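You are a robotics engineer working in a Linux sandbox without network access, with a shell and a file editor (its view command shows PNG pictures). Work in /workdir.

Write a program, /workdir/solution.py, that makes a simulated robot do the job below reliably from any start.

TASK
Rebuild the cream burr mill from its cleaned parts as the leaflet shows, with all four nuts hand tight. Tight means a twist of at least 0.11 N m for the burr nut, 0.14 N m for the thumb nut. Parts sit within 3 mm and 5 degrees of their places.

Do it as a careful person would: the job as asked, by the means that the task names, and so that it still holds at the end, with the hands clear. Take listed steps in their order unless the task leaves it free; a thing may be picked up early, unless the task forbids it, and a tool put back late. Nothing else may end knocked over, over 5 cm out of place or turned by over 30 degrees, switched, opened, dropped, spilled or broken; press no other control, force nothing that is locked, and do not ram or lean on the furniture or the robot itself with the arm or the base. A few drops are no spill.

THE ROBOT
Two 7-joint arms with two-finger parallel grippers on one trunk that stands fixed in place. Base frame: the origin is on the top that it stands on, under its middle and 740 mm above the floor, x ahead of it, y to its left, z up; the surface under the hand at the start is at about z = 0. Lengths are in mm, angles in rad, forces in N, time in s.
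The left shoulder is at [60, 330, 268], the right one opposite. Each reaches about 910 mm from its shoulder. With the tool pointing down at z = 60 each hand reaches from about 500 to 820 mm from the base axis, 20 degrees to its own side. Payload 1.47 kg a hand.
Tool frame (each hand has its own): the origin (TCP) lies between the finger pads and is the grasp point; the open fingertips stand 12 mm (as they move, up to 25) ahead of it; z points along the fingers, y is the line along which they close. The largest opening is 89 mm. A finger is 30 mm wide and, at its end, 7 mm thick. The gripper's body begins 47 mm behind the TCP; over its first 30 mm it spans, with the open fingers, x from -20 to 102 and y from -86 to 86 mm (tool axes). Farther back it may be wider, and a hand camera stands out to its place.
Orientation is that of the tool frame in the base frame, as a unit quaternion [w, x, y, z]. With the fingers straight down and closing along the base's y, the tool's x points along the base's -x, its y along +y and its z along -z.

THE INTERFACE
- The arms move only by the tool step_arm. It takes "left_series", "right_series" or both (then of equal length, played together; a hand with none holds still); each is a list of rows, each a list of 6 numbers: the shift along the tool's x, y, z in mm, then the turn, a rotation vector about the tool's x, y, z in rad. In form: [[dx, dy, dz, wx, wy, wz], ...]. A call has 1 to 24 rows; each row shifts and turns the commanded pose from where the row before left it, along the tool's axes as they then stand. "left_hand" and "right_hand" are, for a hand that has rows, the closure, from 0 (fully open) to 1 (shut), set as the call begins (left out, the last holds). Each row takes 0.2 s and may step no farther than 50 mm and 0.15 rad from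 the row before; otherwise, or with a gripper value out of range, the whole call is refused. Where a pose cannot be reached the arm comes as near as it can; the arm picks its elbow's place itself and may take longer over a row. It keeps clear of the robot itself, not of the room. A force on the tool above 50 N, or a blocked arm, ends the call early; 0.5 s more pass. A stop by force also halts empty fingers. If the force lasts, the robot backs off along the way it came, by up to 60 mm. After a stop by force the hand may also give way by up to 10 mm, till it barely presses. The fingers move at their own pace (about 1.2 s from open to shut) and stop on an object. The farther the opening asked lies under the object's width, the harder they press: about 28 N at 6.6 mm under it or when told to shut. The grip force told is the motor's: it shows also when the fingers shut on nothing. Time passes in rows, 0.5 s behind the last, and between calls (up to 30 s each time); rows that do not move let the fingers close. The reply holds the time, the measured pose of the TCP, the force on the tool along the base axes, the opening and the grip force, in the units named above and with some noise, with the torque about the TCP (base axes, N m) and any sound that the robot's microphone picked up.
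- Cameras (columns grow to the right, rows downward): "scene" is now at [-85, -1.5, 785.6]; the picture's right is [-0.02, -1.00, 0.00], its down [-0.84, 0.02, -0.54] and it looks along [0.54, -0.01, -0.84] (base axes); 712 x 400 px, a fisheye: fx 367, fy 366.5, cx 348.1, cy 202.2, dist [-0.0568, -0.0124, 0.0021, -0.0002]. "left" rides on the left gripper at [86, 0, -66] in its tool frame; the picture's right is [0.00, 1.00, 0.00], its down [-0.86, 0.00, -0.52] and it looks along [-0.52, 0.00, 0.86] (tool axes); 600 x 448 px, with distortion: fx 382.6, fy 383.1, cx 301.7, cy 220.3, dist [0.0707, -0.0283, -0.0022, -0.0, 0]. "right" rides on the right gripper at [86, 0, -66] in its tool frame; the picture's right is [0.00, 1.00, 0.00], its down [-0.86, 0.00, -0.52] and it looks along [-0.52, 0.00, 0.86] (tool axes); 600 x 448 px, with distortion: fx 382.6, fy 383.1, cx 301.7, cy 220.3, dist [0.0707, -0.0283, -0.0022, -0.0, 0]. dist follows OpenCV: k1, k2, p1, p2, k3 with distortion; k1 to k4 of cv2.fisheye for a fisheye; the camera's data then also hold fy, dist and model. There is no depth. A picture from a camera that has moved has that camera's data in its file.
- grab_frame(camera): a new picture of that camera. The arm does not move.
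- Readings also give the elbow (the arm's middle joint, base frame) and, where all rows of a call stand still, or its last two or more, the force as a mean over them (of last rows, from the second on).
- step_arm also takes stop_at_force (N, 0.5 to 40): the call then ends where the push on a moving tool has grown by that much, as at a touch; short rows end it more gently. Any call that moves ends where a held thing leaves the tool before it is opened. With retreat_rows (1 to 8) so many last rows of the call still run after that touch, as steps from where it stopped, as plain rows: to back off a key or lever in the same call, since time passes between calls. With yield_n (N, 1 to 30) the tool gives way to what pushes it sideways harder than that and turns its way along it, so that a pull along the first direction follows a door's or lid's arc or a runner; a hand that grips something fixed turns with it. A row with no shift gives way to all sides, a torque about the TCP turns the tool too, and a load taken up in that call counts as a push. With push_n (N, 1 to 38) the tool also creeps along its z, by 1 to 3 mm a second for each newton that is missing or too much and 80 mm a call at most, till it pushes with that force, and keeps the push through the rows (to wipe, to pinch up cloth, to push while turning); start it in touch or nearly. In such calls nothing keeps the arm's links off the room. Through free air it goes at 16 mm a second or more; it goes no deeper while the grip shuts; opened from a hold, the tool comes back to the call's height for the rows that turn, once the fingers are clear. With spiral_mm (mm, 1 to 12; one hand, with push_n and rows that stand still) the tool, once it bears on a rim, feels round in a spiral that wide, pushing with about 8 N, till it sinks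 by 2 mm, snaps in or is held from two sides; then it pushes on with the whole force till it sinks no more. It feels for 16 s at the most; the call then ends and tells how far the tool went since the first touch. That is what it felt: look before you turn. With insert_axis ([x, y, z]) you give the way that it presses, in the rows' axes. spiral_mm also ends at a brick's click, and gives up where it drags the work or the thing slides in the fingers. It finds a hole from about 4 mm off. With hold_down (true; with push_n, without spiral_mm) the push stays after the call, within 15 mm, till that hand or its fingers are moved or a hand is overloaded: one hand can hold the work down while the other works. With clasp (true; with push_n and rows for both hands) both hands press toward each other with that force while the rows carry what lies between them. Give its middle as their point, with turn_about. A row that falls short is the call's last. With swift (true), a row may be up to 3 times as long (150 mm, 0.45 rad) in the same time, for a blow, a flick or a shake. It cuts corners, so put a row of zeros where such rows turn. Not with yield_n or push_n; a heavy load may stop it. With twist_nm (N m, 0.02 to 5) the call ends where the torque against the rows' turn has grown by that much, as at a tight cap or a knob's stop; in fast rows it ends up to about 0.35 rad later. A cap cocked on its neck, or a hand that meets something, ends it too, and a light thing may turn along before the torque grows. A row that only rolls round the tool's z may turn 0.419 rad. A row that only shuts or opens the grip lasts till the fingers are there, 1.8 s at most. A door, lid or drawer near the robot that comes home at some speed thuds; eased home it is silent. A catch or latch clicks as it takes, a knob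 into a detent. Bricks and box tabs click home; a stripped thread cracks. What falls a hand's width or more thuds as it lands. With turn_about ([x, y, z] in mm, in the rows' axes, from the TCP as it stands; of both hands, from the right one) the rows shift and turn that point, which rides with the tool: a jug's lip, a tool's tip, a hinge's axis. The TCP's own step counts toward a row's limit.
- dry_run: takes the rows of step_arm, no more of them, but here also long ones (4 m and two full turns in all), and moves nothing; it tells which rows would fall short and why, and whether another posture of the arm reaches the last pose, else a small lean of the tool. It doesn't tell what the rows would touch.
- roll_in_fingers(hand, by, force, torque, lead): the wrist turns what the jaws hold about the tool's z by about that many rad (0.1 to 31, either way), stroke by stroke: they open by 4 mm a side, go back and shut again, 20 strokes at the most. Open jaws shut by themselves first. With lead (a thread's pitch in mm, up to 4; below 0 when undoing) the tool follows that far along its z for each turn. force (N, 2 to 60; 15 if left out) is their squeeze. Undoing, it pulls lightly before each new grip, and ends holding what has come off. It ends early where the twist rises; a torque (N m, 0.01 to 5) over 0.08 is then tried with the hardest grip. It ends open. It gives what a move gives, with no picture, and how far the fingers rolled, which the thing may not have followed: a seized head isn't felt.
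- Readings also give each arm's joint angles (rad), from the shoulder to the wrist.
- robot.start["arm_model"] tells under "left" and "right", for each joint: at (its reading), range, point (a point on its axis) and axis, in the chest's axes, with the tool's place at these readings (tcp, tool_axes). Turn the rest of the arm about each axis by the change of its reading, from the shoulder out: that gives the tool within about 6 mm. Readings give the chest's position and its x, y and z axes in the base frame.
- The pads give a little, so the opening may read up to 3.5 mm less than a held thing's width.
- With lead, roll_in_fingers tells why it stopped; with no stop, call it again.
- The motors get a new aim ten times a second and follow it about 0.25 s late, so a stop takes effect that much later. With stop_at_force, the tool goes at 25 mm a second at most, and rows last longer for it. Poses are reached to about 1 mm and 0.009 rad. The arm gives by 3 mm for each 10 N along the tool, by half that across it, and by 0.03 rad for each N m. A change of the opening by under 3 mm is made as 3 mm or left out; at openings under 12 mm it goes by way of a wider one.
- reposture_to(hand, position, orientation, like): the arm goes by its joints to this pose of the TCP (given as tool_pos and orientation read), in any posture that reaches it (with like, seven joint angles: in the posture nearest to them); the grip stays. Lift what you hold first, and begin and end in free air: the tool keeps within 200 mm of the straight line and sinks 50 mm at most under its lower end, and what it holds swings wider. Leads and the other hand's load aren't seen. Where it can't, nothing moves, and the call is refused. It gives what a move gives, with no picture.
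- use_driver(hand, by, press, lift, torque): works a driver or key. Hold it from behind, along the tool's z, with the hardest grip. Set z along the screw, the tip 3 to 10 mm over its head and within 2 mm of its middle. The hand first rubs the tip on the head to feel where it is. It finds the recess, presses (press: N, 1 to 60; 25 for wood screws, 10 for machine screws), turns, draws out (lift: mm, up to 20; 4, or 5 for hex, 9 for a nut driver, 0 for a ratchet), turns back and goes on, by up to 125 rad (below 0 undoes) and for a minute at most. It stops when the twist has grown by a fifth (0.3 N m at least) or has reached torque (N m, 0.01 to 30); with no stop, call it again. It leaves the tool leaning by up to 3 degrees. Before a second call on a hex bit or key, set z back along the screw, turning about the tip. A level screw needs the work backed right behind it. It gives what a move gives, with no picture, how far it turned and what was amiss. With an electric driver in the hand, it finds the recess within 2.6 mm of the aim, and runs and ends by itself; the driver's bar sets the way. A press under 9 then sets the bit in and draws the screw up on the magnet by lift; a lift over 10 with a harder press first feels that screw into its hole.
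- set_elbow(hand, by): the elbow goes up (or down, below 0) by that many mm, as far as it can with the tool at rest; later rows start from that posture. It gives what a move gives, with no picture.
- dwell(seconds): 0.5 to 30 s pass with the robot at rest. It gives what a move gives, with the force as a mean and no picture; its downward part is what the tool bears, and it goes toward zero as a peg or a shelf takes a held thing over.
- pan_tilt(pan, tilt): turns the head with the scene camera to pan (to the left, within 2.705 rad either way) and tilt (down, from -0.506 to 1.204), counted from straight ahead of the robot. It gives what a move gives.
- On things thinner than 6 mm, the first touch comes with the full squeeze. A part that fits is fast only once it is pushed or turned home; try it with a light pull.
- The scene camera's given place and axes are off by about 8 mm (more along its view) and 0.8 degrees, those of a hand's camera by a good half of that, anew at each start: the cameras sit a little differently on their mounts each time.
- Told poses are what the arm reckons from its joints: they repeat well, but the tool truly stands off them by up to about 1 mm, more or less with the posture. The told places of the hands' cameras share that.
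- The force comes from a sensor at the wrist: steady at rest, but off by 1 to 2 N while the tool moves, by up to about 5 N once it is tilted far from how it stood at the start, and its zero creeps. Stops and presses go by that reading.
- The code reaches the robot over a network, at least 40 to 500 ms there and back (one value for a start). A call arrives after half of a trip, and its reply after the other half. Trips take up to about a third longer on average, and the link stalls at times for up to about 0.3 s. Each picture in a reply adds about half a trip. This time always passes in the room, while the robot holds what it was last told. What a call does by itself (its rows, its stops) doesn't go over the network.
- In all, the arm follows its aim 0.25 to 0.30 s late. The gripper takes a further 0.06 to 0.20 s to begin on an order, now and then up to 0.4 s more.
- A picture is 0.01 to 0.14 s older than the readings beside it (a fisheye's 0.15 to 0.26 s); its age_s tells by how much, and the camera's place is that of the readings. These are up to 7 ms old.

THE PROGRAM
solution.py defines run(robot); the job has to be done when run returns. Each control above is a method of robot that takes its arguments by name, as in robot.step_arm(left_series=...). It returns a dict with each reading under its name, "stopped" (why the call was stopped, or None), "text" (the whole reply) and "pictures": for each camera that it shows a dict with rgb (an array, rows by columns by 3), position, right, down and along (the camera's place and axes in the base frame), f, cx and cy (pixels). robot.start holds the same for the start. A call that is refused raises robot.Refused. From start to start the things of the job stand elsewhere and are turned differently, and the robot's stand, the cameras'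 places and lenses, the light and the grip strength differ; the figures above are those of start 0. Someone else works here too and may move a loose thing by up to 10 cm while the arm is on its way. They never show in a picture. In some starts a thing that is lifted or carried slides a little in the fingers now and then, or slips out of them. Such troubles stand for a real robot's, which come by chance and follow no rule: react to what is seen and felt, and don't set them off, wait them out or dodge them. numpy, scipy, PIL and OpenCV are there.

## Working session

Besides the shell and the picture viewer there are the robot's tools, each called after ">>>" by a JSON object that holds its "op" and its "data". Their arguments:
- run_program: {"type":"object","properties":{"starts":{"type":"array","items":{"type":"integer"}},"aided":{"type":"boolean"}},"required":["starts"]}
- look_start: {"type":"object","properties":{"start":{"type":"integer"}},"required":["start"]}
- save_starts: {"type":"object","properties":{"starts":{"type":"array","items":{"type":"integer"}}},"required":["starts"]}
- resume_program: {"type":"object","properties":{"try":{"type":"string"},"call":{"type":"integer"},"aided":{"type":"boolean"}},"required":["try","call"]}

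Start 0 reads:
clock: 0.0
left_tool_pos: [384.3, -74.9, 305.1]
left_orientation: [0.0, 0.0, 1.0, 0.0]
left_ft_force: [0.0, 0.0, 0.0]
left_ft_torque: [0.0, 0.0, 0.0]
left_finger_gap: 88.7
left_gripper_force: 0.0
left_joint angles: [0.724, 0.138, 0.185, 1.656, -0.026, 1.351, -2.227]
left_elbow: [122.0, 261.9, 551.0]
right_tool_pos: [411.9, -424.8, 356.7]
right_orientation: [0.0, 0.0, 1.0, 0.0]
right_ft_force: [0.0, 0.0, 0.0]
right_ft_torque: [0.0, 0.0, 0.0]
right_finger_gap: 88.7
right_gripper_force: 0.0
right_joint angles: [-0.953, -0.459, 0.527, 2.042, 0.225, 1.503, 2.655]
right_elbow: [30.0, -242.1, 550.9]
chest position: [-0.0, 0.0, 268.0]
chest axes: [[1.0, 0.0002, 0.0], [-0.0002, 1.0, 0.0], [0.0, 0.0, 1.0]]
head pan, tilt: [-0.021, 1.005]
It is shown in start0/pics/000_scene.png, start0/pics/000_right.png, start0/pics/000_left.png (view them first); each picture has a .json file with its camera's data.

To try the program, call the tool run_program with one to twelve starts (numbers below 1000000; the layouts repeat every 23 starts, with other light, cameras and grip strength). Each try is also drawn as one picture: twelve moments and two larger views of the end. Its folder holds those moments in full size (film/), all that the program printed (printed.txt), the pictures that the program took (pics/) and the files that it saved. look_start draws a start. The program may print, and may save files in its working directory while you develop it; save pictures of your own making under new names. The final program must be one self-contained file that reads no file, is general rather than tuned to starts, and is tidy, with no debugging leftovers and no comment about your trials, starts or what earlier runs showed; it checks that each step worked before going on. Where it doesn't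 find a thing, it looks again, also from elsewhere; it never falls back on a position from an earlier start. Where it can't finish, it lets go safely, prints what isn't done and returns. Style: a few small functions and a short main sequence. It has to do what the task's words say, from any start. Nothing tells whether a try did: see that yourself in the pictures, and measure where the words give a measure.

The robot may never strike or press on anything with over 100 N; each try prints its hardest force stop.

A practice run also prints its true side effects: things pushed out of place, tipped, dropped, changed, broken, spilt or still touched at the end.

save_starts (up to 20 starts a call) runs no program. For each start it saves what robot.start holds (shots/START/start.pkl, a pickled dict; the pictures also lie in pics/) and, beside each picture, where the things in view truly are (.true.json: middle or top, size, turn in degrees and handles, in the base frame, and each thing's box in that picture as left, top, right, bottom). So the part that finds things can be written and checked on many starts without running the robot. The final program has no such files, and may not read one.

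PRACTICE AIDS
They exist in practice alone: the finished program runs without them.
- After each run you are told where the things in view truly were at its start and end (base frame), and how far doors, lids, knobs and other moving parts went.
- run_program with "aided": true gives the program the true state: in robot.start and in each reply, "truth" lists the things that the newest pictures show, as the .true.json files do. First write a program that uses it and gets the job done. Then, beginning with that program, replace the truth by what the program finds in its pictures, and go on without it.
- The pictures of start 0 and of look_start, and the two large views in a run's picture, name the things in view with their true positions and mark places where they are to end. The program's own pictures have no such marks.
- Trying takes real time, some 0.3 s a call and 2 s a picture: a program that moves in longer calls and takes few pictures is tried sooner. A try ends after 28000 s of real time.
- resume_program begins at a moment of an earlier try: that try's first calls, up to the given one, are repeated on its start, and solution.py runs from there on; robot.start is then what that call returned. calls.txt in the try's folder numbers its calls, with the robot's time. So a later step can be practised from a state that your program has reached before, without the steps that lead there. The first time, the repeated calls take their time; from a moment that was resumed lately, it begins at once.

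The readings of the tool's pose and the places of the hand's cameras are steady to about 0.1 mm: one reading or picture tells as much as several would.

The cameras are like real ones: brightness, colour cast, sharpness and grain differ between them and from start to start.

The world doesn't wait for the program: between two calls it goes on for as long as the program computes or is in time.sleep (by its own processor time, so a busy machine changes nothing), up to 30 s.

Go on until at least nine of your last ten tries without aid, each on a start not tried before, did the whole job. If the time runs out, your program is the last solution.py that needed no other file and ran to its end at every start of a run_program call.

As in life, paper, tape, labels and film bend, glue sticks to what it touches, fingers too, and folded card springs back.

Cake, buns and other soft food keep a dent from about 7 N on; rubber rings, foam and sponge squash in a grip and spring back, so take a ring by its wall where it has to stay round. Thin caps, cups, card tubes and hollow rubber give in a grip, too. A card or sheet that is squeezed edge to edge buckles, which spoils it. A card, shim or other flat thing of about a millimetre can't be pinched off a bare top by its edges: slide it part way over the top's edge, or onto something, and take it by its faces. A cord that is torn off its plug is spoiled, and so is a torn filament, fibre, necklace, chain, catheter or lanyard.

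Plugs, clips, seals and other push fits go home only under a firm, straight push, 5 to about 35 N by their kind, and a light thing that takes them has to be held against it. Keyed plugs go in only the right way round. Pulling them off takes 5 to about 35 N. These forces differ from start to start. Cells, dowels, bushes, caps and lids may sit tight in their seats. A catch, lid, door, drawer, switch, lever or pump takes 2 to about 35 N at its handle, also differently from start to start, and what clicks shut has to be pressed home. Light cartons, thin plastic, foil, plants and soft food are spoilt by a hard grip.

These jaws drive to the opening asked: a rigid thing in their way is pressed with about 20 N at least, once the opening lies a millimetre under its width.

```bash
cd /workdir; ls -laR . | head -50; for f in start0/pics/*.json; do echo $f; cat $f; echo; done; nproc; free -g; python3 -c "import cv2, numpy, scipy; print(cv2.__version__, numpy.__version__, scipy.__version__)"; pip list 2>/dev/null
```

```text
.:
total 16
drwxr-xr-x  4 agent agent 4096 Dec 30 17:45 .
drwxr-xr-x 22 root  root  4096 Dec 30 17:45 ..
drwxr-xr-x  2 agent agent 4096 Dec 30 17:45 pics
drwxr-xr-x  3 agent agent 4096 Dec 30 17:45 start0

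./pics:
total 8
drwxr-xr-x 2 agent agent 4096 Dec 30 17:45 .
drwxr-xr-x 4 agent agent 4096 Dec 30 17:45 ..

./start0:
total 12
drwxr-xr-x 3 agent agent 4096 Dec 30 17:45 .
drwxr-xr-x 4 agent agent 4096 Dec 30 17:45 ..
drwxr-xr-x 2 agent agent 4096 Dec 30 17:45 pics

./start0/pics:
total 1128
drwxr-xr-x 2 agent agent   4096 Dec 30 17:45 .
drwxr-xr-x 3 agent agent   4096 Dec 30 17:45 ..
-rw-r--r-- 1 agent agent    264 Jan  1  1970 000_left.json
-rw-r--r-- 1 agent agent 393791 Jan  1  1970 000_left.png
-rw-r--r-- 1 agent agent    271 Jan  1  1970 000_right.json
-rw-r--r-- 1 agent agent 356286 Jan  1  1970 000_right.png
-rw-r--r-- 1 agent agent    273 Jan  1  1970 000_scene.json
-rw-r--r-- 1 agent agent 380440 Jan  1  1970 000_scene.png
start0/pics/000_left.json
{"position": [297.1, -75.1, 371.7], "right": [-0.0028, 1.0, -0.0006], "down": [0.856, 0.0028, 0.517], "along": [0.517, 0.001, -0.856], "f": 382.6, "cx": 301.7, "cy": 220.3, "fy": 383.1, "dist": [0.0707, -0.0283, -0.0022, -0.0, 0], "model": "radial", "age_s": 0.04}
start0/pics/000_right.json
{"position": [325.1, -425.4, 422.0], "right": [-0.0019, 1.0, -0.0003], "down": [0.8557, 0.0017, 0.5175], "along": [0.5175, 0.0008, -0.8557], "f": 382.6, "cx": 301.7, "cy": 220.3, "fy": 383.1, "dist": [0.0707, -0.0283, -0.0022, -0.0, 0], "model": "radial", "age_s": 0.017}
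start0/pics/000_scene.json
{"position": [-85.0, -1.5, 785.6], "right": [-0.0204, -0.9998, 0.0], "down": [-0.8437, 0.0172, -0.5365], "along": [0.5364, -0.0109, -0.8439], "f": 367.0, "cx": 348.1, "cy": 202.2, "fy": 366.5, "dist": [-0.0568, -0.0124, 0.0021, -0.0002], "model": "fisheye", "age_s": 0.234}
2
               total        used        free      shared  buff/cache   available
Mem:               3           0           3           0           0           3
Swap:              0           0           0
4.12.0 2.3.5 1.16.1
```

View /workdir/start0/pics/000_scene.png

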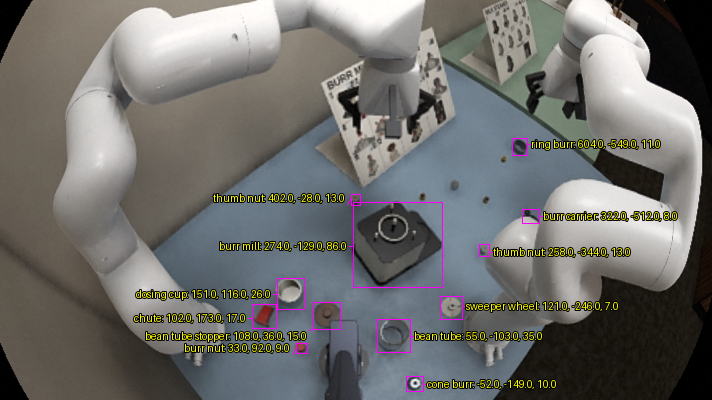

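View /workdir/start0/pics/000_right.png

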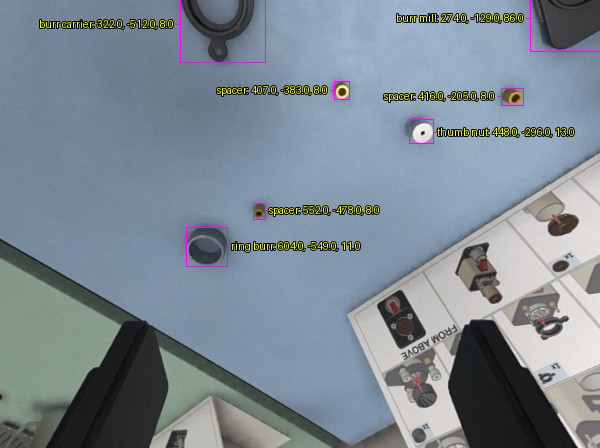

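View /workdir/start0/pics/000_left.png

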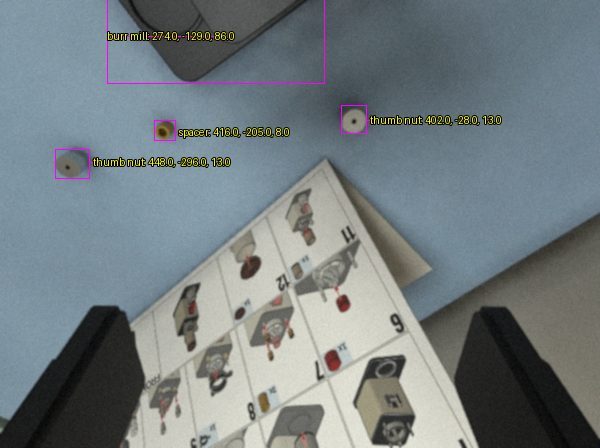

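>>> {"op": "save_starts", "data": {"starts": [0,1,2,3,4,5,6,7,8,9,10,11,12,13,14,15,16,17,18,19]}}

```text
shots/0: start.pkl, pics/000_scene.true.json, pics/000_right.true.json, pics/000_left.true.json
shots/1: start.pkl, pics/000_scene.true.json, pics/000_right.true.json, pics/000_left.true.json
shots/2: start.pkl, pics/000_scene.true.json, pics/000_right.true.json, pics/000_left.true.json
shots/3: start.pkl, pics/000_scene.true.json, pics/000_right.true.json, pics/000_left.true.json
shots/4: start.pkl, pics/000_scene.true.json, pics/000_right.true.json, pics/000_left.true.json
shots/5: start.pkl, pics/000_scene.true.json, pics/000_right.true.json, pics/000_left.true.json
shots/6: start.pkl, pics/000_scene.true.json, pics/000_right.true.json, pics/000_left.true.json
shots/7: start.pkl, pics/000_scene.true.json, pics/000_right.true.json, pics/000_left.true.json
shots/8: start.pkl, pics/000_scene.true.json, pics/000_right.true.json, pics/000_left.true.json
shots/9: start.pkl, pics/000_scene.true.json, pics/000_right.true.json, pics/000_left.true.json
shots/10: start.pkl, pics/000_scene.true.json, pics/000_right.true.json, pics/000_left.true.json
shots/11: start.pkl, pics/000_scene.true.json, pics/000_right.true.json, pics/000_left.true.json
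shots/12: start.pkl, pics/000_scene.true.json, pics/000_right.true.json, pics/000_left.true.json
shots/13: start.pkl, pics/000_scene.true.json, pics/000_right.true.json, pics/000_left.true.json
shots/14: start.pkl, pics/000_scene.true.json, pics/000_right.true.json, pics/000_left.true.json
shots/15: start.pkl, pics/000_scene.true.json, pics/000_right.true.json, pics/000_left.true.json
shots/16: start.pkl, pics/000_scene.true.json, pics/000_right.true.json, pics/000_left.true.json
shots/17: start.pkl, pics/000_scene.true.json, pics/000_right.true.json, pics/000_left.true.json
shots/18: start.pkl, pics/000_scene.true.json, pics/000_right.true.json, pics/000_left.true.json
shots/19: start.pkl, pics/000_scene.true.json, pics/000_right.true.json, pics/000_left.true.json
```

>>> {"op": "look_start", "data": {"start": 1}}

```text
clock: 0.0
left_tool_pos: [391.5, -4.5, 385.2]
left_orientation: [0.0, 0.0, 1.0, 0.0]
left_ft_force: [0.0, 0.0, 0.0]
left_ft_torque: [0.0, 0.0, 0.0]
left_finger_gap: 88.9
left_gripper_force: 0.2
left_joint angles: [0.623, -0.005, 0.166, 1.595, 0.002, 1.552, -2.353]
left_elbow: [96.0, 294.0, 561.0]
right_tool_pos: [424.5, -448.6, 353.0]
right_orientation: [0.0, 0.0, 1.0, 0.0]
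right_ft_force: [0.0, 0.0, 0.0]
right_ft_torque: [0.0, 0.0, 0.0]
right_finger_gap: 88.9
right_gripper_force: 0.1
right_joint angles: [-0.974, -0.38, 0.529, 2.0, 0.188, 1.477, 2.646]
right_elbow: [44.0, -260.0, 557.0]
chest position: [-0.1, 0.0, 267.9]
chest axes: [[1.0, 0.0002, 0.0], [-0.0002, 1.0, 0.0], [0.0, 0.0, 1.0]]
head pan, tilt: [-0.654, 1.147]
pictures: runs/002_start1/pics/000_scene.png, runs/002_start1/pics/000_right.png, runs/002_start1/pics/000_left.png
```

>>> {"op": "save_starts", "data": {"starts": [20,21,22,23,24,25,26,27,28,29,30,31,32,33,34,35,36,37,38,39]}}

```text
shots/20: start.pkl, pics/000_scene.true.json, pics/000_right.true.json, pics/000_left.true.json
shots/21: start.pkl, pics/000_scene.true.json, pics/000_right.true.json, pics/000_left.true.json
shots/22: start.pkl, pics/000_scene.true.json, pics/000_right.true.json, pics/000_left.true.json
shots/23: start.pkl, pics/000_scene.true.json, pics/000_right.true.json, pics/000_left.true.json
shots/24: start.pkl, pics/000_scene.true.json, pics/000_right.true.json, pics/000_left.true.json
shots/25: start.pkl, pics/000_scene.true.json, pics/000_right.true.json, pics/000_left.true.json
shots/26: start.pkl, pics/000_scene.true.json, pics/000_right.true.json, pics/000_left.true.json
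shots/27: start.pkl, pics/000_scene.true.json, pics/000_right.true.json, pics/000_left.true.json
shots/28: start.pkl, pics/000_scene.true.json, pics/000_right.true.json, pics/000_left.true.json
shots/29: start.pkl, pics/000_scene.true.json, pics/000_right.true.json, pics/000_left.true.json
shots/30: start.pkl, pics/000_scene.true.json, pics/000_right.true.json, pics/000_left.true.json
shots/31: start.pkl, pics/000_scene.true.json, pics/000_right.true.json, pics/000_left.true.json
shots/32: start.pkl, pics/000_scene.true.json, pics/000_right.true.json, pics/000_left.true.json
shots/33: start.pkl, pics/000_scene.true.json, pics/000_right.true.json, pics/000_left.true.json
shots/34: start.pkl, pics/000_scene.true.json, pics/000_right.true.json, pics/000_left.true.json
shots/35: start.pkl, pics/000_scene.true.json, pics/000_right.true.json, pics/000_left.true.json
shots/36: start.pkl, pics/000_scene.true.json, pics/000_right.true.json, pics/000_left.true.json
shots/37: start.pkl, pics/000_scene.true.json, pics/000_right.true.json, pics/000_left.true.json
shots/38: start.pkl, pics/000_scene.true.json, pics/000_right.true.json, pics/000_left.true.json
shots/39: start.pkl, pics/000_scene.true.json, pics/000_right.true.json, pics/000_left.true.json
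```

```bash
cd /workdir; ls shots/0 shots/0/pics; cat shots/0/pics/000_scene.true.json; echo; python3 -c "
import pickle
d=pickle.load(open('shots/0/start.pkl','rb'))
for k,v in d.items():
    if k=='pictures':
        for c,p in v.items(): print(c,{kk:(vv if kk!='rgb' else vv.shape) for kk,vv in p.items()})
    else: print(k,repr(v))
"
```

```text
shots/0:
pics
start.pkl

shots/0/pics:
000_left.json
000_left.png
000_left.true.json
000_right.json
000_right.png
000_right.true.json
000_scene.json
000_scene.png
000_scene.true.json
{"time_s": 0.0, "things": [{"name": "burr mill", "centre": [274.0, -129.0, 86.0], "size": [124.0, 194.0, 171.0], "yaw": 32.0, "tilt": 0, "foot_top_z": [0.0, 171.0], "box": [353, 202, 442, 287]}, {"name": "dosing cup", "centre": [151.0, 116.0, 26.0], "size": [54.0, 54.0, 52.0], "yaw": 50.0, "tilt": 0, "foot_top_z": [0.0, 52.0], "box": [277, 278, 304, 309]}, {"name": "chute", "centre": [102.0, 173.0, 17.0], "size": [32.0, 46.0, 34.0], "yaw": 73.0, "tilt": 0, "foot_top_z": [0.0, 34.0], "box": [252, 304, 276, 328]}, {"name": "sweeper wheel", "centre": [121.0, -246.0, 7.0], "size": [49.0, 49.0, 14.0], "yaw": 1.0, "tilt": 0, "foot_top_z": [0.0, 14.0], "box": [440, 296, 462, 319]}, {"name": "cone burr", "centre": [-52.0, -149.0, 10.0], "size": [32.0, 32.0, 20.0], "yaw": 176.0, "tilt": 0, "foot_top_z": [0.0, 20.0], "box": [406, 376, 423, 391]}, {"name": "burr carrier", "centre": [322.0, -512.0, 8.0], "size": [95.0, 88.0, 16.0], "yaw": 143.0, "tilt": 0, "foot_top_z": [0.0, 16.0], "box": [522, 209, 539, 223]}, {"name": "ring burr", "centre": [604.0, -549.0, 11.0], "size": [49.0, 49.0, 22.0], "yaw": -174.0, "tilt": 0, "foot_top_z": [0.0, 22.0], "box": [512, 138, 527, 155]}, {"name": "spacer", "centre": [416.0, -205.0, 8.0], "size": [14.0, 14.0, 16.0], "yaw":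 -141.0, "tilt": 0, "foot_top_z": [0.0, 16.0]}, {"name": "spacer", "centre": [552.0, -478.0, 8.0], "size": [14.0, 14.0, 16.0], "yaw": 43.0, "tilt": 0, "foot_top_z": [0.0, 16.0]}, {"name": "spacer", "centre": [407.0, -383.0, 8.0], "size": [14.0, 14.0, 16.0], "yaw": 30.0, "tilt": 0, "foot_top_z": [0.0, 16.0]}, {"name": "bean tube", "centre": [55.0, -103.0, 35.0], "size": [58.0, 58.0, 70.0], "yaw": 34.0, "tilt": 0, "foot_top_z": [0.0, 70.0], "box": [377, 319, 410, 352]}, {"name": "bean tube stopper", "centre": [108.0, 36.0, 15.0], "size": [58.0, 58.0, 30.0], "yaw": -155.0, "tilt": 0, "foot_top_z": [0.0, 30.0], "box": [313, 302, 340, 329]}, {"name": "burr nut", "centre": [33.0, 92.0, 9.0], "size": [21.0, 21.0, 17.0], "yaw": 97.0, "tilt": 0, "foot_top_z": [0.0, 17.0], "box": [296, 343, 307, 353]}, {"name": "thumb nut", "centre": [258.0, -344.0, 13.0], "size": [22.0, 22.0, 25.0], "yaw": 124.0, "tilt": 0, "foot_top_z": [0.0, 25.0], "box": [479, 244, 489, 256]}, {"name": "thumb nut", "centre": [448.0, -296.0, 13.0], "size": [22.0, 22.0, 25.0], "yaw": 81.0, "tilt": 0, "foot_top_z": [0.0, 25.0]}, {"name": "thumb nut", "centre": [402.0, -28.0, 13.0], "size": [22.0, 22.0, 25.0], "yaw": -152.0, "tilt": 0, "foot_top_z": [0.0, 25.0], "box": [351, 194, 360, 205]}]}
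stopped None
text 'clock: 0.0\nleft_tool_pos: [384.3, -74.9, 305.1]\nleft_orientation: [0.0, 0.0, 1.0, 0.0]\nleft_ft_force: [0.0, 0.0, 0.0]\nleft_ft_torque: [0.0, 0.0, 0.0]\nleft_finger_gap: 88.7\nleft_gripper_force: 0.0\nleft_joint angles: [0.724, 0.138, 0.185, 1.656, -0.026, 1.351, -2.227]\nleft_elbow: [122.0, 261.9, 551.0]\nright_tool_pos: [411.9, -424.8, 356.7]\nright_orientation: [0.0, 0.0, 1.0, 0.0]\nright_ft_force: [0.0, 0.0, 0.0]\nright_ft_torque: [0.0, 0.0, 0.0]\nright_finger_gap: 88.7\nright_gripper_force: 0.0\nright_joint angles: [-0.953, -0.459, 0.527, 2.042, 0.225, 1.503, 2.655]\nright_elbow: [30.0, -242.1, 550.9]\nchest position: [-0.0, 0.0, 268.0]\nchest axes: [[1.0, 0.0002, 0.0], [-0.0002, 1.0, 0.0], [0.0, 0.0, 1.0]]\nhead pan, tilt: [-0.021, 1.005]'
clock 0.0
left_tool_pos [384.3, -74.9, 305.1]
left_orientation [0.0, 0.0, 1.0, 0.0]
left_ft_force [0.0, 0.0, 0.0]
left_ft_torque [0.0, 0.0, 0.0]
left_finger_gap 88.7
left_gripper_force 0.0
left_joint angles [0.724, 0.138, 0.185, 1.656, -0.026, 1.351, -2.227]
left_elbow [122.0, 261.9, 551.0]
right_tool_pos [411.9, -424.8, 356.7]
right_orientation [0.0, 0.0, 1.0, 0.0]
right_ft_force [0.0, 0.0, 0.0]
right_ft_torque [0.0, 0.0, 0.0]
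right_finger_gap 88.7
right_gripper_force 0.0
right_joint angles [-0.953, -0.459, 0.527, 2.042, 0.225, 1.503, 2.655]
right_elbow [30.0, -242.1, 550.9]
chest position [-0.0, 0.0, 268.0]
chest axes [[1.0, 0.0002, 0.0], [-0.0002, 1.0, 0.0], [0.0, 0.0, 1.0]]
head pan, tilt [-0.021, 1.005]
scene {'position': array([-85. ,  -1.5, 785.6]), 'right': array([-0.0204, -0.9998,  0.    ]), 'down': array([-0.8437,  0.0172, -0.5365]), 'along': array([ 0.5364, -0.0109, -0.8439]), 'f': 367.0, 'cx': 348.1, 'cy': 202.2, 'fy': 366.5, 'dist': array([-0.0568, -0.0124,  0.0021, -0.0002]), 'model': 'fisheye', 'age_s': 0.234, 'rgb': (400, 712, 3)}
right {'position': array([ 325.1, -425.4,  422. ]), 'right': array([-1.9e-03,  1.0e+00, -3.0e-04]), 'down': array([0.8557, 0.0017, 0.5175]), 'along': array([ 5.175e-01,  8.000e-04, -8.557e-01]), 'f': 382.6, 'cx': 301.7, 'cy': 220.3, 'fy': 383.1, 'dist': array([ 0.0707, -0.0283, -0.0022, -0.    ,  0.    ]), 'model': 'radial', 'age_s': 0.017, 'rgb': (448, 600, 3)}
left {'position': array([297.1, -75.1, 371.7]), 'right': array([-2.8e-03,  1.0e+00, -6.0e-04]), 'down': array([0.856 , 0.0028, 0.517 ]), 'along': array([ 0.517,  0.001, -0.856]), 'f': 382.6, 'cx': 301.7, 'cy': 220.3, 'fy': 383.1, 'dist': array([ 0.0707, -0.0283, -0.0022, -0.    ,  0.    ]), 'model': 'radial', 'age_s': 0.04, 'rgb': (448, 600, 3)}
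arm_model {'left': {'at': [0.72466, 0.13788, 0.1857, 1.65562, -0.02601, 1.35036, -2.22704], 'range': [[-3.05433, 3.05433], [-2.02458, 2.05949], [-3.05433, 3.05433], [-0.05236, 3.15905], [-3.05433, 3.05433], [-1.65806, 3.10669], [-3.05433, 3.05433]], 'point': [[60.0, 330.0, 0.0], [60.0, 330.0, 0.0], [90.1, 303.3, 290.3], [122.0, 262.2, 283.2], [337.9, -14.8, 283.9], [337.9, -14.8, 283.9], [384.3, -75.0, 186.9]], 'axis': [[0.0, 0.0, -1.0], [0.6629, 0.7487, 0.0], [-0.1029, 0.0911, -0.9905], [0.7884, 0.6146, -0.0254], [-0.5956, 0.773, 0.2185], [0.7922, 0.6103, 0.0], [0.0, 0.0001, 1.0]], 'slides': [False, False, False, False, False, False, False], 'tcp': [384.3, -75.0, 37.1], 'tool_axes': [[-1.0, -0.0002, 0.0], [-0.0002, 1.0, -0.0001], [0.0, -0.0001, -1.0]]}, 'right': {'at': [-0.95278, -0.45832, 0.52622, 2.04238, 0.22532, 1.5036, 2.65465], 'range': [[-3.05433, 3.05433], [-2.02458, 2.05949], [-3.05433, 3.05433], [-0.05236, 3.15905], [-3.05433, 3.05433], [-1.65806, 3.10669], [-3.05433, 3.05433]], 'point': [[60.0, -330.0, 0.0], [60.0, -330.0, 0.0], [-15.1, -224.3, 262.8], [30.0, -242.2, 282.9], [344.4, -389.5, 335.4], [344.4, -389.5, 335.4], [411.6, -425.0, 238.5]], 'axis': [[0.0, 0.0, 1.0], [0.815, 0.5795, 0.0], [-0.2564, 0.3606, 0.8968], [0.4437, 0.8682, -0.2222], [0.8815, -0.4675, -0.0666], [0.4686, 0.8834, 0.0008], [0.0008, 0.0004, -1.0]], 'slides': [False, False, False, False, False, False, False], 'tcp': [411.7, -425.0, 88.7], 'tool_axes': [[-1.0, 0.0007, -0.0008], [0.0007, 1.0, 0.0004], [0.0008, 0.0004, -1.0]]}}
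```

View /workdir/runs/002_start1/pics/000_scene.png

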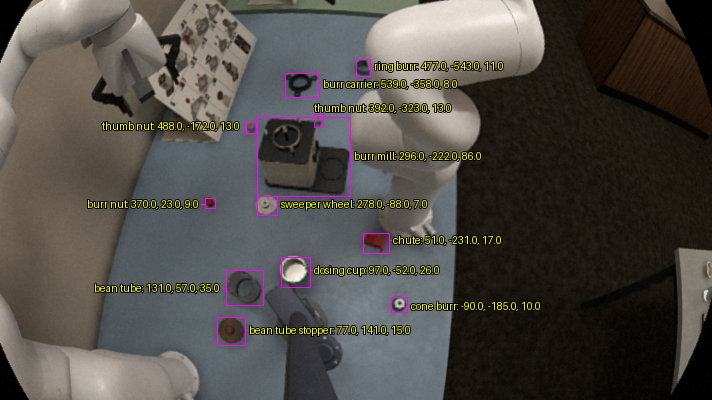

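```bash
cd /workdir; cat > mont.py <<'E'
import sys,cv2,numpy as np
def montage(files,out,cols=2,scale=1.0,label=True):
    ims=[cv2.imread(f) if isinstance(f,str) else f for f in files]
    ims=[cv2.resize(i,None,fx=scale,fy=scale,interpolation=cv2.INTER_CUBIC if scale>1 else cv2.INTER_AREA) for i in ims]
    h=max(i.shape[0] for i in ims); w=max(i.shape[1] for i in ims)
    rows=(len(ims)+cols-1)//cols
    M=np.zeros((rows*h,cols*w,3),np.uint8)
    for k,i in enumerate(ims):
        if label and isinstance(files[k],str):
            cv2.putText(i,'/'.join(files[k].split('/')[-3:]).replace('pics/','')[-30:],(3,12),0,0.4,(0,255,255),1)
        M[k//cols*h:k//cols*h+i.shape[0],k%cols*w:k%cols*w+i.shape[1]]=i
    cv2.imwrite(out,M)
if __name__=='__main__':
    montage(sys.argv[4:],sys.argv[1],int(sys.argv[2]),float(sys.argv[3]))
E
mkdir -p v; python3 mont.py v/a.png 2 1 shots/{2,3,5,6,9,22}/pics/000_scene.png
```

```text
(no output)
```

View /workdir/v/a.png

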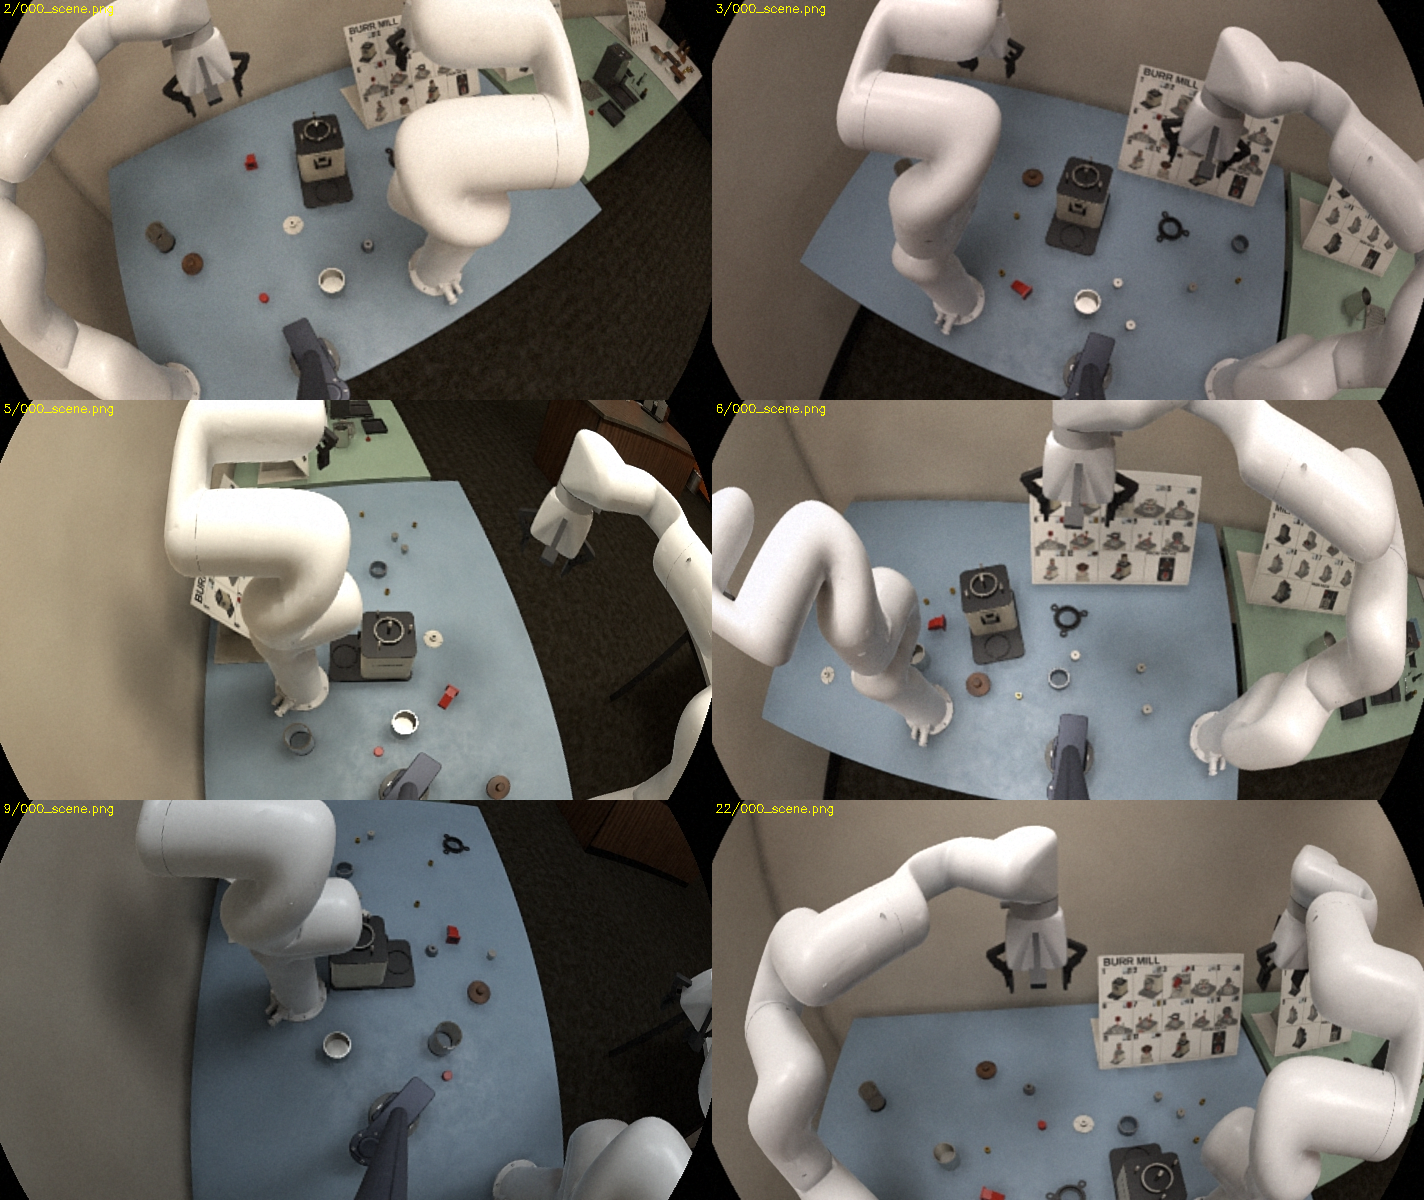

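```bash
cd /workdir; cat > explib.py <<'E'
import numpy as np, cv2, pickle, json
from scipy.spatial.transform import Rotation as Rot
np.set_printoptions(precision=2,suppress=True,linewidth=200)
def qR(q): return Rot.from_quat([q[1],q[2],q[3],q[0]]).as_matrix()
def Rq(R):
    q=Rot.from_matrix(R).as_quat(); return [float(q[3]),float(q[0]),float(q[1]),float(q[2])]
def Rz(a): return Rot.from_rotvec([0,0,a]).as_matrix()
def Ry(a): return Rot.from_rotvec([0,a,0]).as_matrix()
def Rx(a): return Rot.from_rotvec([a,0,0]).as_matrix()
DOWN=np.diag([-1.,1,-1])
def down(yaw,pitch=0): return Rz(yaw)@Ry(-pitch)@DOWN
CAMP=np.array([86.,0,-66])
class Bot:
    def __init__(s,robot):
        s.r=robot; s.last=dict(robot.start); s.n=0
    def upd(s,rep):
        s.last.update({k:v for k,v in rep.items()}); return rep
    def pose(s,h): return np.array(s.last[h+'_tool_pos']),qR(s.last[h+'_orientation'])
    def rows(s,h,p,R,step=45,rstep=0.14,frm=None):
        p0,R0=frm or s.pose(h)
        rv=Rot.from_matrix(R0.T@R).as_rotvec()
        n=int(max(1,np.ceil(np.linalg.norm(p-p0)/step),np.ceil(np.linalg.norm(rv)/rstep)))
        out=[];Rc=R0
        for i in range(n):
            out.append([float(x) for x in np.r_[Rc.T@(p-p0)/n,rv/n]]); Rc=Rc@Rot.from_rotvec(rv/n).as_matrix()
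        return out
    def go(s,h,p,R=None,grip=None,step=45,rstep=0.14,**kw):
        p=np.array(p,float)
        if R is None: R=s.pose(h)[1]
        rows=s.rows(h,p,R,step,rstep)
        while rows:
            a={h+'_series':rows[:24]}; rows=rows[24:]
            if grip is not None: a[h+'_hand']=grip
            rep=s.upd(s.r.step_arm(**a,**kw))
            if rep['stopped']: print('STOP',rep['stopped']); break
        pp,RR=s.pose(h)
        e=np.linalg.norm(pp-p); er=np.linalg.norm(Rot.from_matrix(RR.T@R).as_rotvec())
        if e>2 or er>0.02: print('off',h,p,e,er)
        return rep
    def pic(s,c):
        rep=s.r.grab_frame(camera=c)
        return rep['pictures'][c]
E
cat > mk.sh <<'E'
#!/bin/bash
cat explib.py $1 > solution.py
E
chmod +x mk.sh
cat > e1.py <<'E'
def run(robot):
    b=Bot(robot)
    print(json.dumps(robot.start['truth']))
    h='right'
    rep=b.go(h,[250,-60,381],down(0.1,0.3))
    print(rep['text']); print(rep.keys(), rep['pictures'].keys())
    P=[]
    R=down(0.1,0.55)
    c=np.array([547,-58,133.])
    along=R@np.array([-0.517,0,0.856])
    P.append(b.pic(h))
    cam=c-along*330+np.array([0,0,40])
    b.go(h,cam-R@CAMP,R); P.append(b.pic(h))
    for dz in (130,50):
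      for dy in ((-130,0,130) if dz>100 else (130,0,-130)):
        cam=c-along*210+np.array([0,0,dz])*0.9+Rz(0.1)@np.array([dz*0.3,dy,0])
        rep=b.go(h,cam-R@CAMP,R); P.append(b.pic(h))
        print(rep['text'])
    pickle.dump(P,open('leaf.pkl','wb'))
E
./mk.sh e1.py
```

```text
(no output)
```

>>> {"op": "run_program", "data": {"starts": [6], "aided": true}}

```text
start 6: the program ran to its end; ended at 14 s after 16 calls; force stops 0; side effects: none; picture: runs/004_start6/film.png
truly, at the start (base frame, mm): burr mill middle [295.0, 213.0, 86.0], turned -71.0 degrees; dosing cup middle [176.0, 380.0, 26.0], turned 122.0 degrees; chute middle [276.0, 361.0, 17.0], turned -171.0 degrees; sweeper wheel middle [84.0, 656.0, 7.0], turned -146.0 degrees; cone burr middle [388.0, 676.0, 10.0], turned -7.0 degrees; burr carrier middle [329.0, 40.0, 8.0], turned 84.0 degrees; ring burr middle [176.0, 41.0, 11.0], turned -82.0 degrees; spacer middle [340.0, 412.0, 8.0], turned 143.0 degrees; spacer middle [381.0, 346.0, 8.0], turned 9.0 degrees; bean tube middle [289.0, 695.0, 35.0], turned 19.0 degrees; bean tube stopper middle [139.0, 221.0, 15.0], turned 91.0 degrees; burr nut middle [161.0, 515.0, 9.0], turned -25.0 degrees; thumb nut middle [217.0, -143.0, 13.0], turned 43.0 degrees; thumb nut middle [233.0, 10.0, 13.0], turned 72.0 degrees; thumb nut middle [119.0, -159.0, 13.0], turned -101.0 degrees; leaflet middle [547.0, -58.0, 133.0], turned -84.0 degrees
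truly, at the end (base frame, mm): burr mill middle [295.0, 213.0, 86.0], turned -71.0 degrees; dosing cup middle [176.0, 380.0, 26.0], turned 122.0 degrees; chute middle [276.0, 361.0, 17.0], turned -171.0 degrees; sweeper wheel middle [84.0, 656.0, 7.0], turned -146.0 degrees; cone burr middle [388.0, 676.0, 10.0], turned -7.0 degrees; burr carrier middle [329.0, 40.0, 8.0], turned 84.0 degrees; ring burr middle [176.0, 41.0, 11.0], turned -82.0 degrees; spacer middle [340.0, 412.0, 8.0], turned 143.0 degrees; spacer middle [381.0, 346.0, 8.0], turned 9.0 degrees; bean tube middle [289.0, 695.0, 35.0], turned 19.0 degrees; bean tube stopper middle [139.0, 221.0, 15.0], turned 91.0 degrees; burr nut middle [161.0, 515.0, 9.0], turned -25.0 degrees; thumb nut middle [217.0, -143.0, 13.0], turned 43.0 degrees; thumb nut middle [233.0, 10.0, 13.0], turned 72.0 degrees; thumb nut middle [119.0, -159.0, 13.0], turned -101.0 degrees; leaflet middle [547.0, -58.0, 133.0], turned -84.0 degrees
0.0], [0.0, 0.0, 1.0]]
head pan, tilt: [0.112, 1.025]
clock: 10.7
left_tool_pos: [68.6, 730.8, 350.4]
left_orientation: [0.0, 0.0, 1.0, 0.001]
left_ft_force: [0.1, -0.1, 0.3]
left_ft_torque: [0.01, 0.01, -0.01]
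left_finger_gap: 88.8
left_gripper_force: 0.0
left_joint angles: [-1.515, -0.262, -0.03, 1.962, -0.009, 1.44, 1.599]
left_elbow: [56.9, 304.9, 565.2]
right_tool_pos: [470.7, 65.9, 262.7]
right_orientation: [0.271, -0.049, 0.961, 0.016]
right_ft_force: [-1.3, -1.3, -0.8]
right_ft_torque: [0.17, -0.23, 0.08]
right_finger_gap: 88.8
right_gripper_force: 0.0
right_joint angles: [0.852, 0.061, 0.017, 2.023, -0.578, 0.724, -2.0]
right_elbow: [105.9, -276.0, 556.9]
right joints allow a turn about the tool's z of: [5.061, -1.047]
chest position: [0.0, -0.1, 268.1]
chest axes: [[1.0, 0.0, 0.0], [0.0, 1.0, 0.0], [0.0, 0.0, 1.0]]
head pan, tilt: [0.112, 1.025]
clock: 12.0
left_tool_pos: [68.7, 730.8, 350.3]
left_orientation: [0.0, 0.0, 1.0, 0.0]
left_ft_force: [0.2, -0.5, 0.2]
left_ft_torque: [0.07, 0.02, 0.0]
left_finger_gap: 88.8
left_gripper_force: 0.1
left_joint angles: [-1.515, -0.262, -0.03, 1.962, -0.007, 1.44, 1.599]
left_elbow: [56.9, 304.9, 565.2]
right_tool_pos: [482.7, -64.7, 262.3]
right_orientation: [0.273, -0.047, 0.961, 0.016]
right_ft_force: [-1.4, -1.3, -1.2]
right_ft_torque: [0.17, -0.28, 0.07]
right_finger_gap: 88.8
right_gripper_force: 0.0
right_joint angles: [0.731, -0.209, -0.099, 2.344, -0.539, 0.583, -2.218]
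right_elbow: [56.0, -341.0, 564.8]
right joints allow a turn about the tool's z of: [6.283, -0.873]
chest position: [0.0, -0.1, 268.1]
chest axes: [[1.0, 0.0, 0.0], [0.0, 1.0, 0.0], [0.0, 0.0, 1.0]]
head pan, tilt: [0.112, 1.025]
clock: 13.3
left_tool_pos: [68.7, 730.8, 350.4]
left_orientation: [0.0, 0.0, 1.0, 0.0]
left_ft_force: [0.0, -0.2, 0.0]
left_ft_torque: [0.02, 0.0, 0.0]
left_finger_gap: 88.8
left_gripper_force: 0.1
left_joint angles: [-1.515, -0.262, -0.03, 1.962, -0.007, 1.44, 1.599]
left_elbow: [56.9, 304.9, 565.2]
right_tool_pos: [496.8, -194.1, 263.8]
right_orientation: [0.269, -0.048, 0.962, 0.015]
right_ft_force: [-1.1, -1.3, -0.9]
right_ft_torque: [0.17, -0.23, 0.08]
right_finger_gap: 88.8
right_gripper_force: 0.1
right_joint angles: [0.7, -0.41, -0.361, 2.512, -0.524, 0.531, -2.524]
right_elbow: [17.0, -389.9, 556.0]
right joints allow a turn about the tool's z of: [6.283, -0.873]
chest position: [0.0, -0.1, 268.1]
chest axes: [[1.0, -0.0001, 0.0], [0.0001, 1.0, 0.0], [0.0, 0.0, 1.0]]
head pan, tilt: [0.112, 1.025]
```

```bash
cd /workdir; ls runs/004_start6 runs/004_start6/*/; cat runs/004_start6/calls.txt; head -c 5500 runs/004_start6/printed.txt | tail -c 2800; ls
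```

```text
runs/004_start6:
calls.txt
film
film.png
leaf.pkl
pics
printed.txt
solution.py

runs/004_start6/film/:
00_0s.png
01_0s.png
02_5s.png
03_5s.png
04_5s.png
05_5s.png
06_11s.png
07_11s.png
08_11s.png
09_11s.png
10_14s.png
11_14s.png

runs/004_start6/pics/:
000_left.json
000_left.png
000_right.json
000_right.png
000_scene.json
000_scene.png
002_right.json
002_right.png
004_right.json
004_right.png
007_right.json
007_right.png
009_right.json
009_right.png
011_right.json
011_right.png
014_right.json
014_right.png
016_right.json
016_right.png
018_right.json
018_right.png
1 1.4 s step_arm
2 1.5 s grab_frame
3 2.8 s step_arm
4 2.8 s grab_frame
5 5.3 s step_arm
6 5.3 s grab_frame
7 7.4 s step_arm
8 7.5 s grab_frame
9 8.7 s step_arm
10 8.8 s grab_frame
11 10.7 s step_arm
12 10.7 s grab_frame
13 12.0 s step_arm
14 12.0 s grab_frame
15 13.3 s step_arm
16 13.4 s grab_frame
48, 0.154, 2.232, -0.15, 1.374, -2.189]
right_elbow: [-30.0, -432.0, 532.9]
right joints allow a turn about the tool's z of: [5.934, -1.92]
chest position: [0.0, -0.1, 268.1]
chest axes: [[1.0, -0.0001, 0.0], [0.0001, 1.0, 0.0], [0.0, 0.0, 1.0]]
head pan, tilt: [0.112, 1.025]
dict_keys(['stopped', 'text', 'clock', 'left_tool_pos', 'left_orientation', 'left_ft_force', 'left_ft_torque', 'left_finger_gap', 'left_gripper_force', 'left_joint angles', 'left_elbow', 'right_tool_pos', 'right_orientation', 'right_ft_force', 'right_ft_torque', 'right_finger_gap', 'right_gripper_force', 'right_joint angles', 'right_elbow', "right joints allow a turn about the tool's z of", 'chest position', 'chest axes', 'head pan, tilt', 'truth', 'pictures']) dict_keys([])
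off right [ 520.47 -191.31  335.19] 2.1252466453453938 0.011177712639227275
clock: 5.3
left_tool_pos: [68.5, 731.0, 350.4]
left_orientation: [0.0, 0.0, 1.0, 0.001]
left_ft_force: [-0.1, -0.4, 0.0]
left_ft_torque: [0.06, -0.01, 0.0]
left_finger_gap: 88.8
left_gripper_force: 0.1
left_joint angles: [-1.515, -0.262, -0.03, 1.962, -0.009, 1.44, 1.599]
left_elbow: [56.9, 304.9, 565.2]
right_tool_pos: [520.0, -189.8, 336.6]
right_orientation: [0.275, -0.05, 0.96, 0.017]
right_ft_force: [-1.3, -1.1, -1.1]
right_ft_torque: [0.16, -0.26, 0.07]
right_finger_gap: 88.8
right_gripper_force: 0.0
right_joint angles: [0.709, -0.398, -0.335, 2.306, -0.408, 0.702, -2.637]
right_elbow: [20.1, -387.1, 557.0]
right joints allow a turn about the tool's z of: [6.283, -0.873]
chest position: [0.0, -0.1, 268.1]
chest axes: [[1.0, 0.0, 0.0], [0.0, 1.0, 0.0], [0.0, 0.0, 1.0]]
head pan, tilt: [0.112, 1.025]
off right [507.5  -61.96 335.19] 2.246947589081143 0.007049272160522719
clock: 7.4
left_tool_pos: [68.6, 730.8, 350.4]
left_orientation: [0.0, 0.0, 1.0, 0.001]
left_ft_force: [0.1, -0.4, 0.2]
left_ft_torque: [0.05, 0.01, 0.0]
left_finger_gap: 88.8
left_gripper_force: 0.0
left_joint angles: [-1.515, -0.262, -0.03, 1.962, -0.009, 1.44, 1.599]
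left_elbow: [56.9, 304.9, 565.2]
right_tool_pos: [509.2, -63.4, 334.9]
right_orientation: [0.274, -0.049, 0.96, 0.012]
right_ft_force: [-1.2, -1.1, -0.9]
right_ft_torque: [0.16, -0.24, 0.07]
right_finger_gap: 88.8
right_gripper_force: 0.0
right_joint angles: [0.768, -0.201, -0.138, 2.135, -0.44, 0.763, -2.365]
right_elbow: [59.9, -340.0, 566.0]
right joints allow a turn about the tool's z of: [5.585, -0.698]
chest position: [0.0, -0.1, 268.1]
chest axes: [[1.0, 0.0, 0.0], [0.0, 1.0, 0.0], [0.0, 0.0, 1.0]]
head pan, tilt: [0.112, 1.025]
clock: 8.7
left_tool_pos: [68.5, 730.9, 350.4]
left_orientation: [0.0, 0.0, 1.0, 0.001]
left_ft_force: [0.1, -0.3, 0.3]
left_ft_torque: [0.05, 0.01, -0.01]
left_finger_gap: 88.8
left_gripper_force: 0.0
left_joint angles: [-1.515, -0.262, -0.03, 1.962, -0.009, 1.44, e1.py
explib.py
lay.py
mk.sh
mont.py
pics
runs
shots
solution.py
start0
v
```

View /workdir/runs/004_start6/film.png

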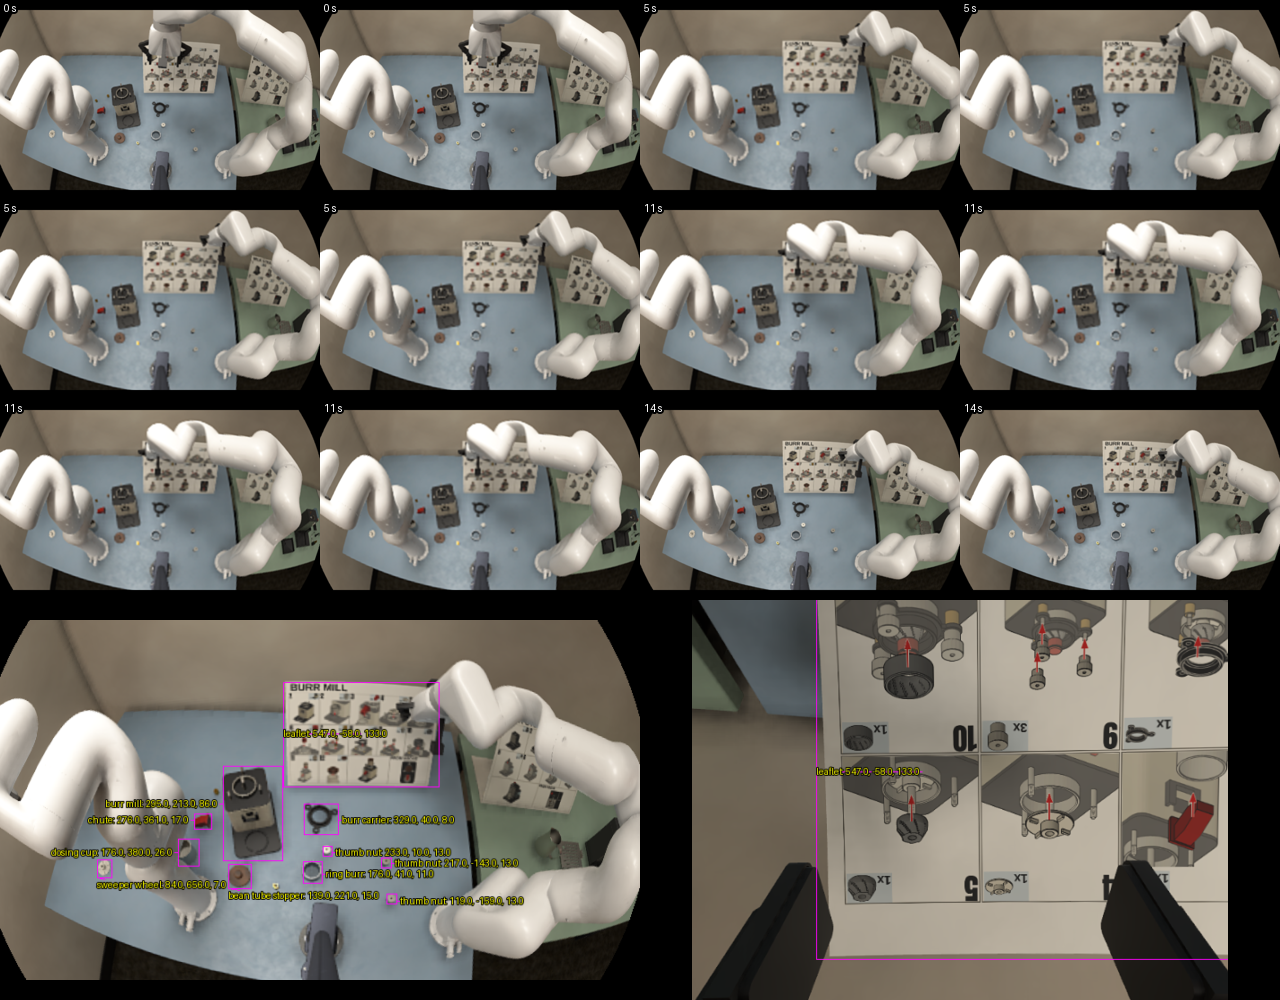

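```bash
cd /workdir; python3 -c "
import cv2
from mont import montage
f=lambda n: cv2.rotate(cv2.imread(f'runs/004_start6/pics/{n:03d}_right.png'),cv2.ROTATE_180)
montage([f(2),f(4)],'v/a.png',2,1.6)
montage([f(14),f(16),f(18),f(11)],'v/b.png',2,1.6)
"
```

```text
(no output)
```

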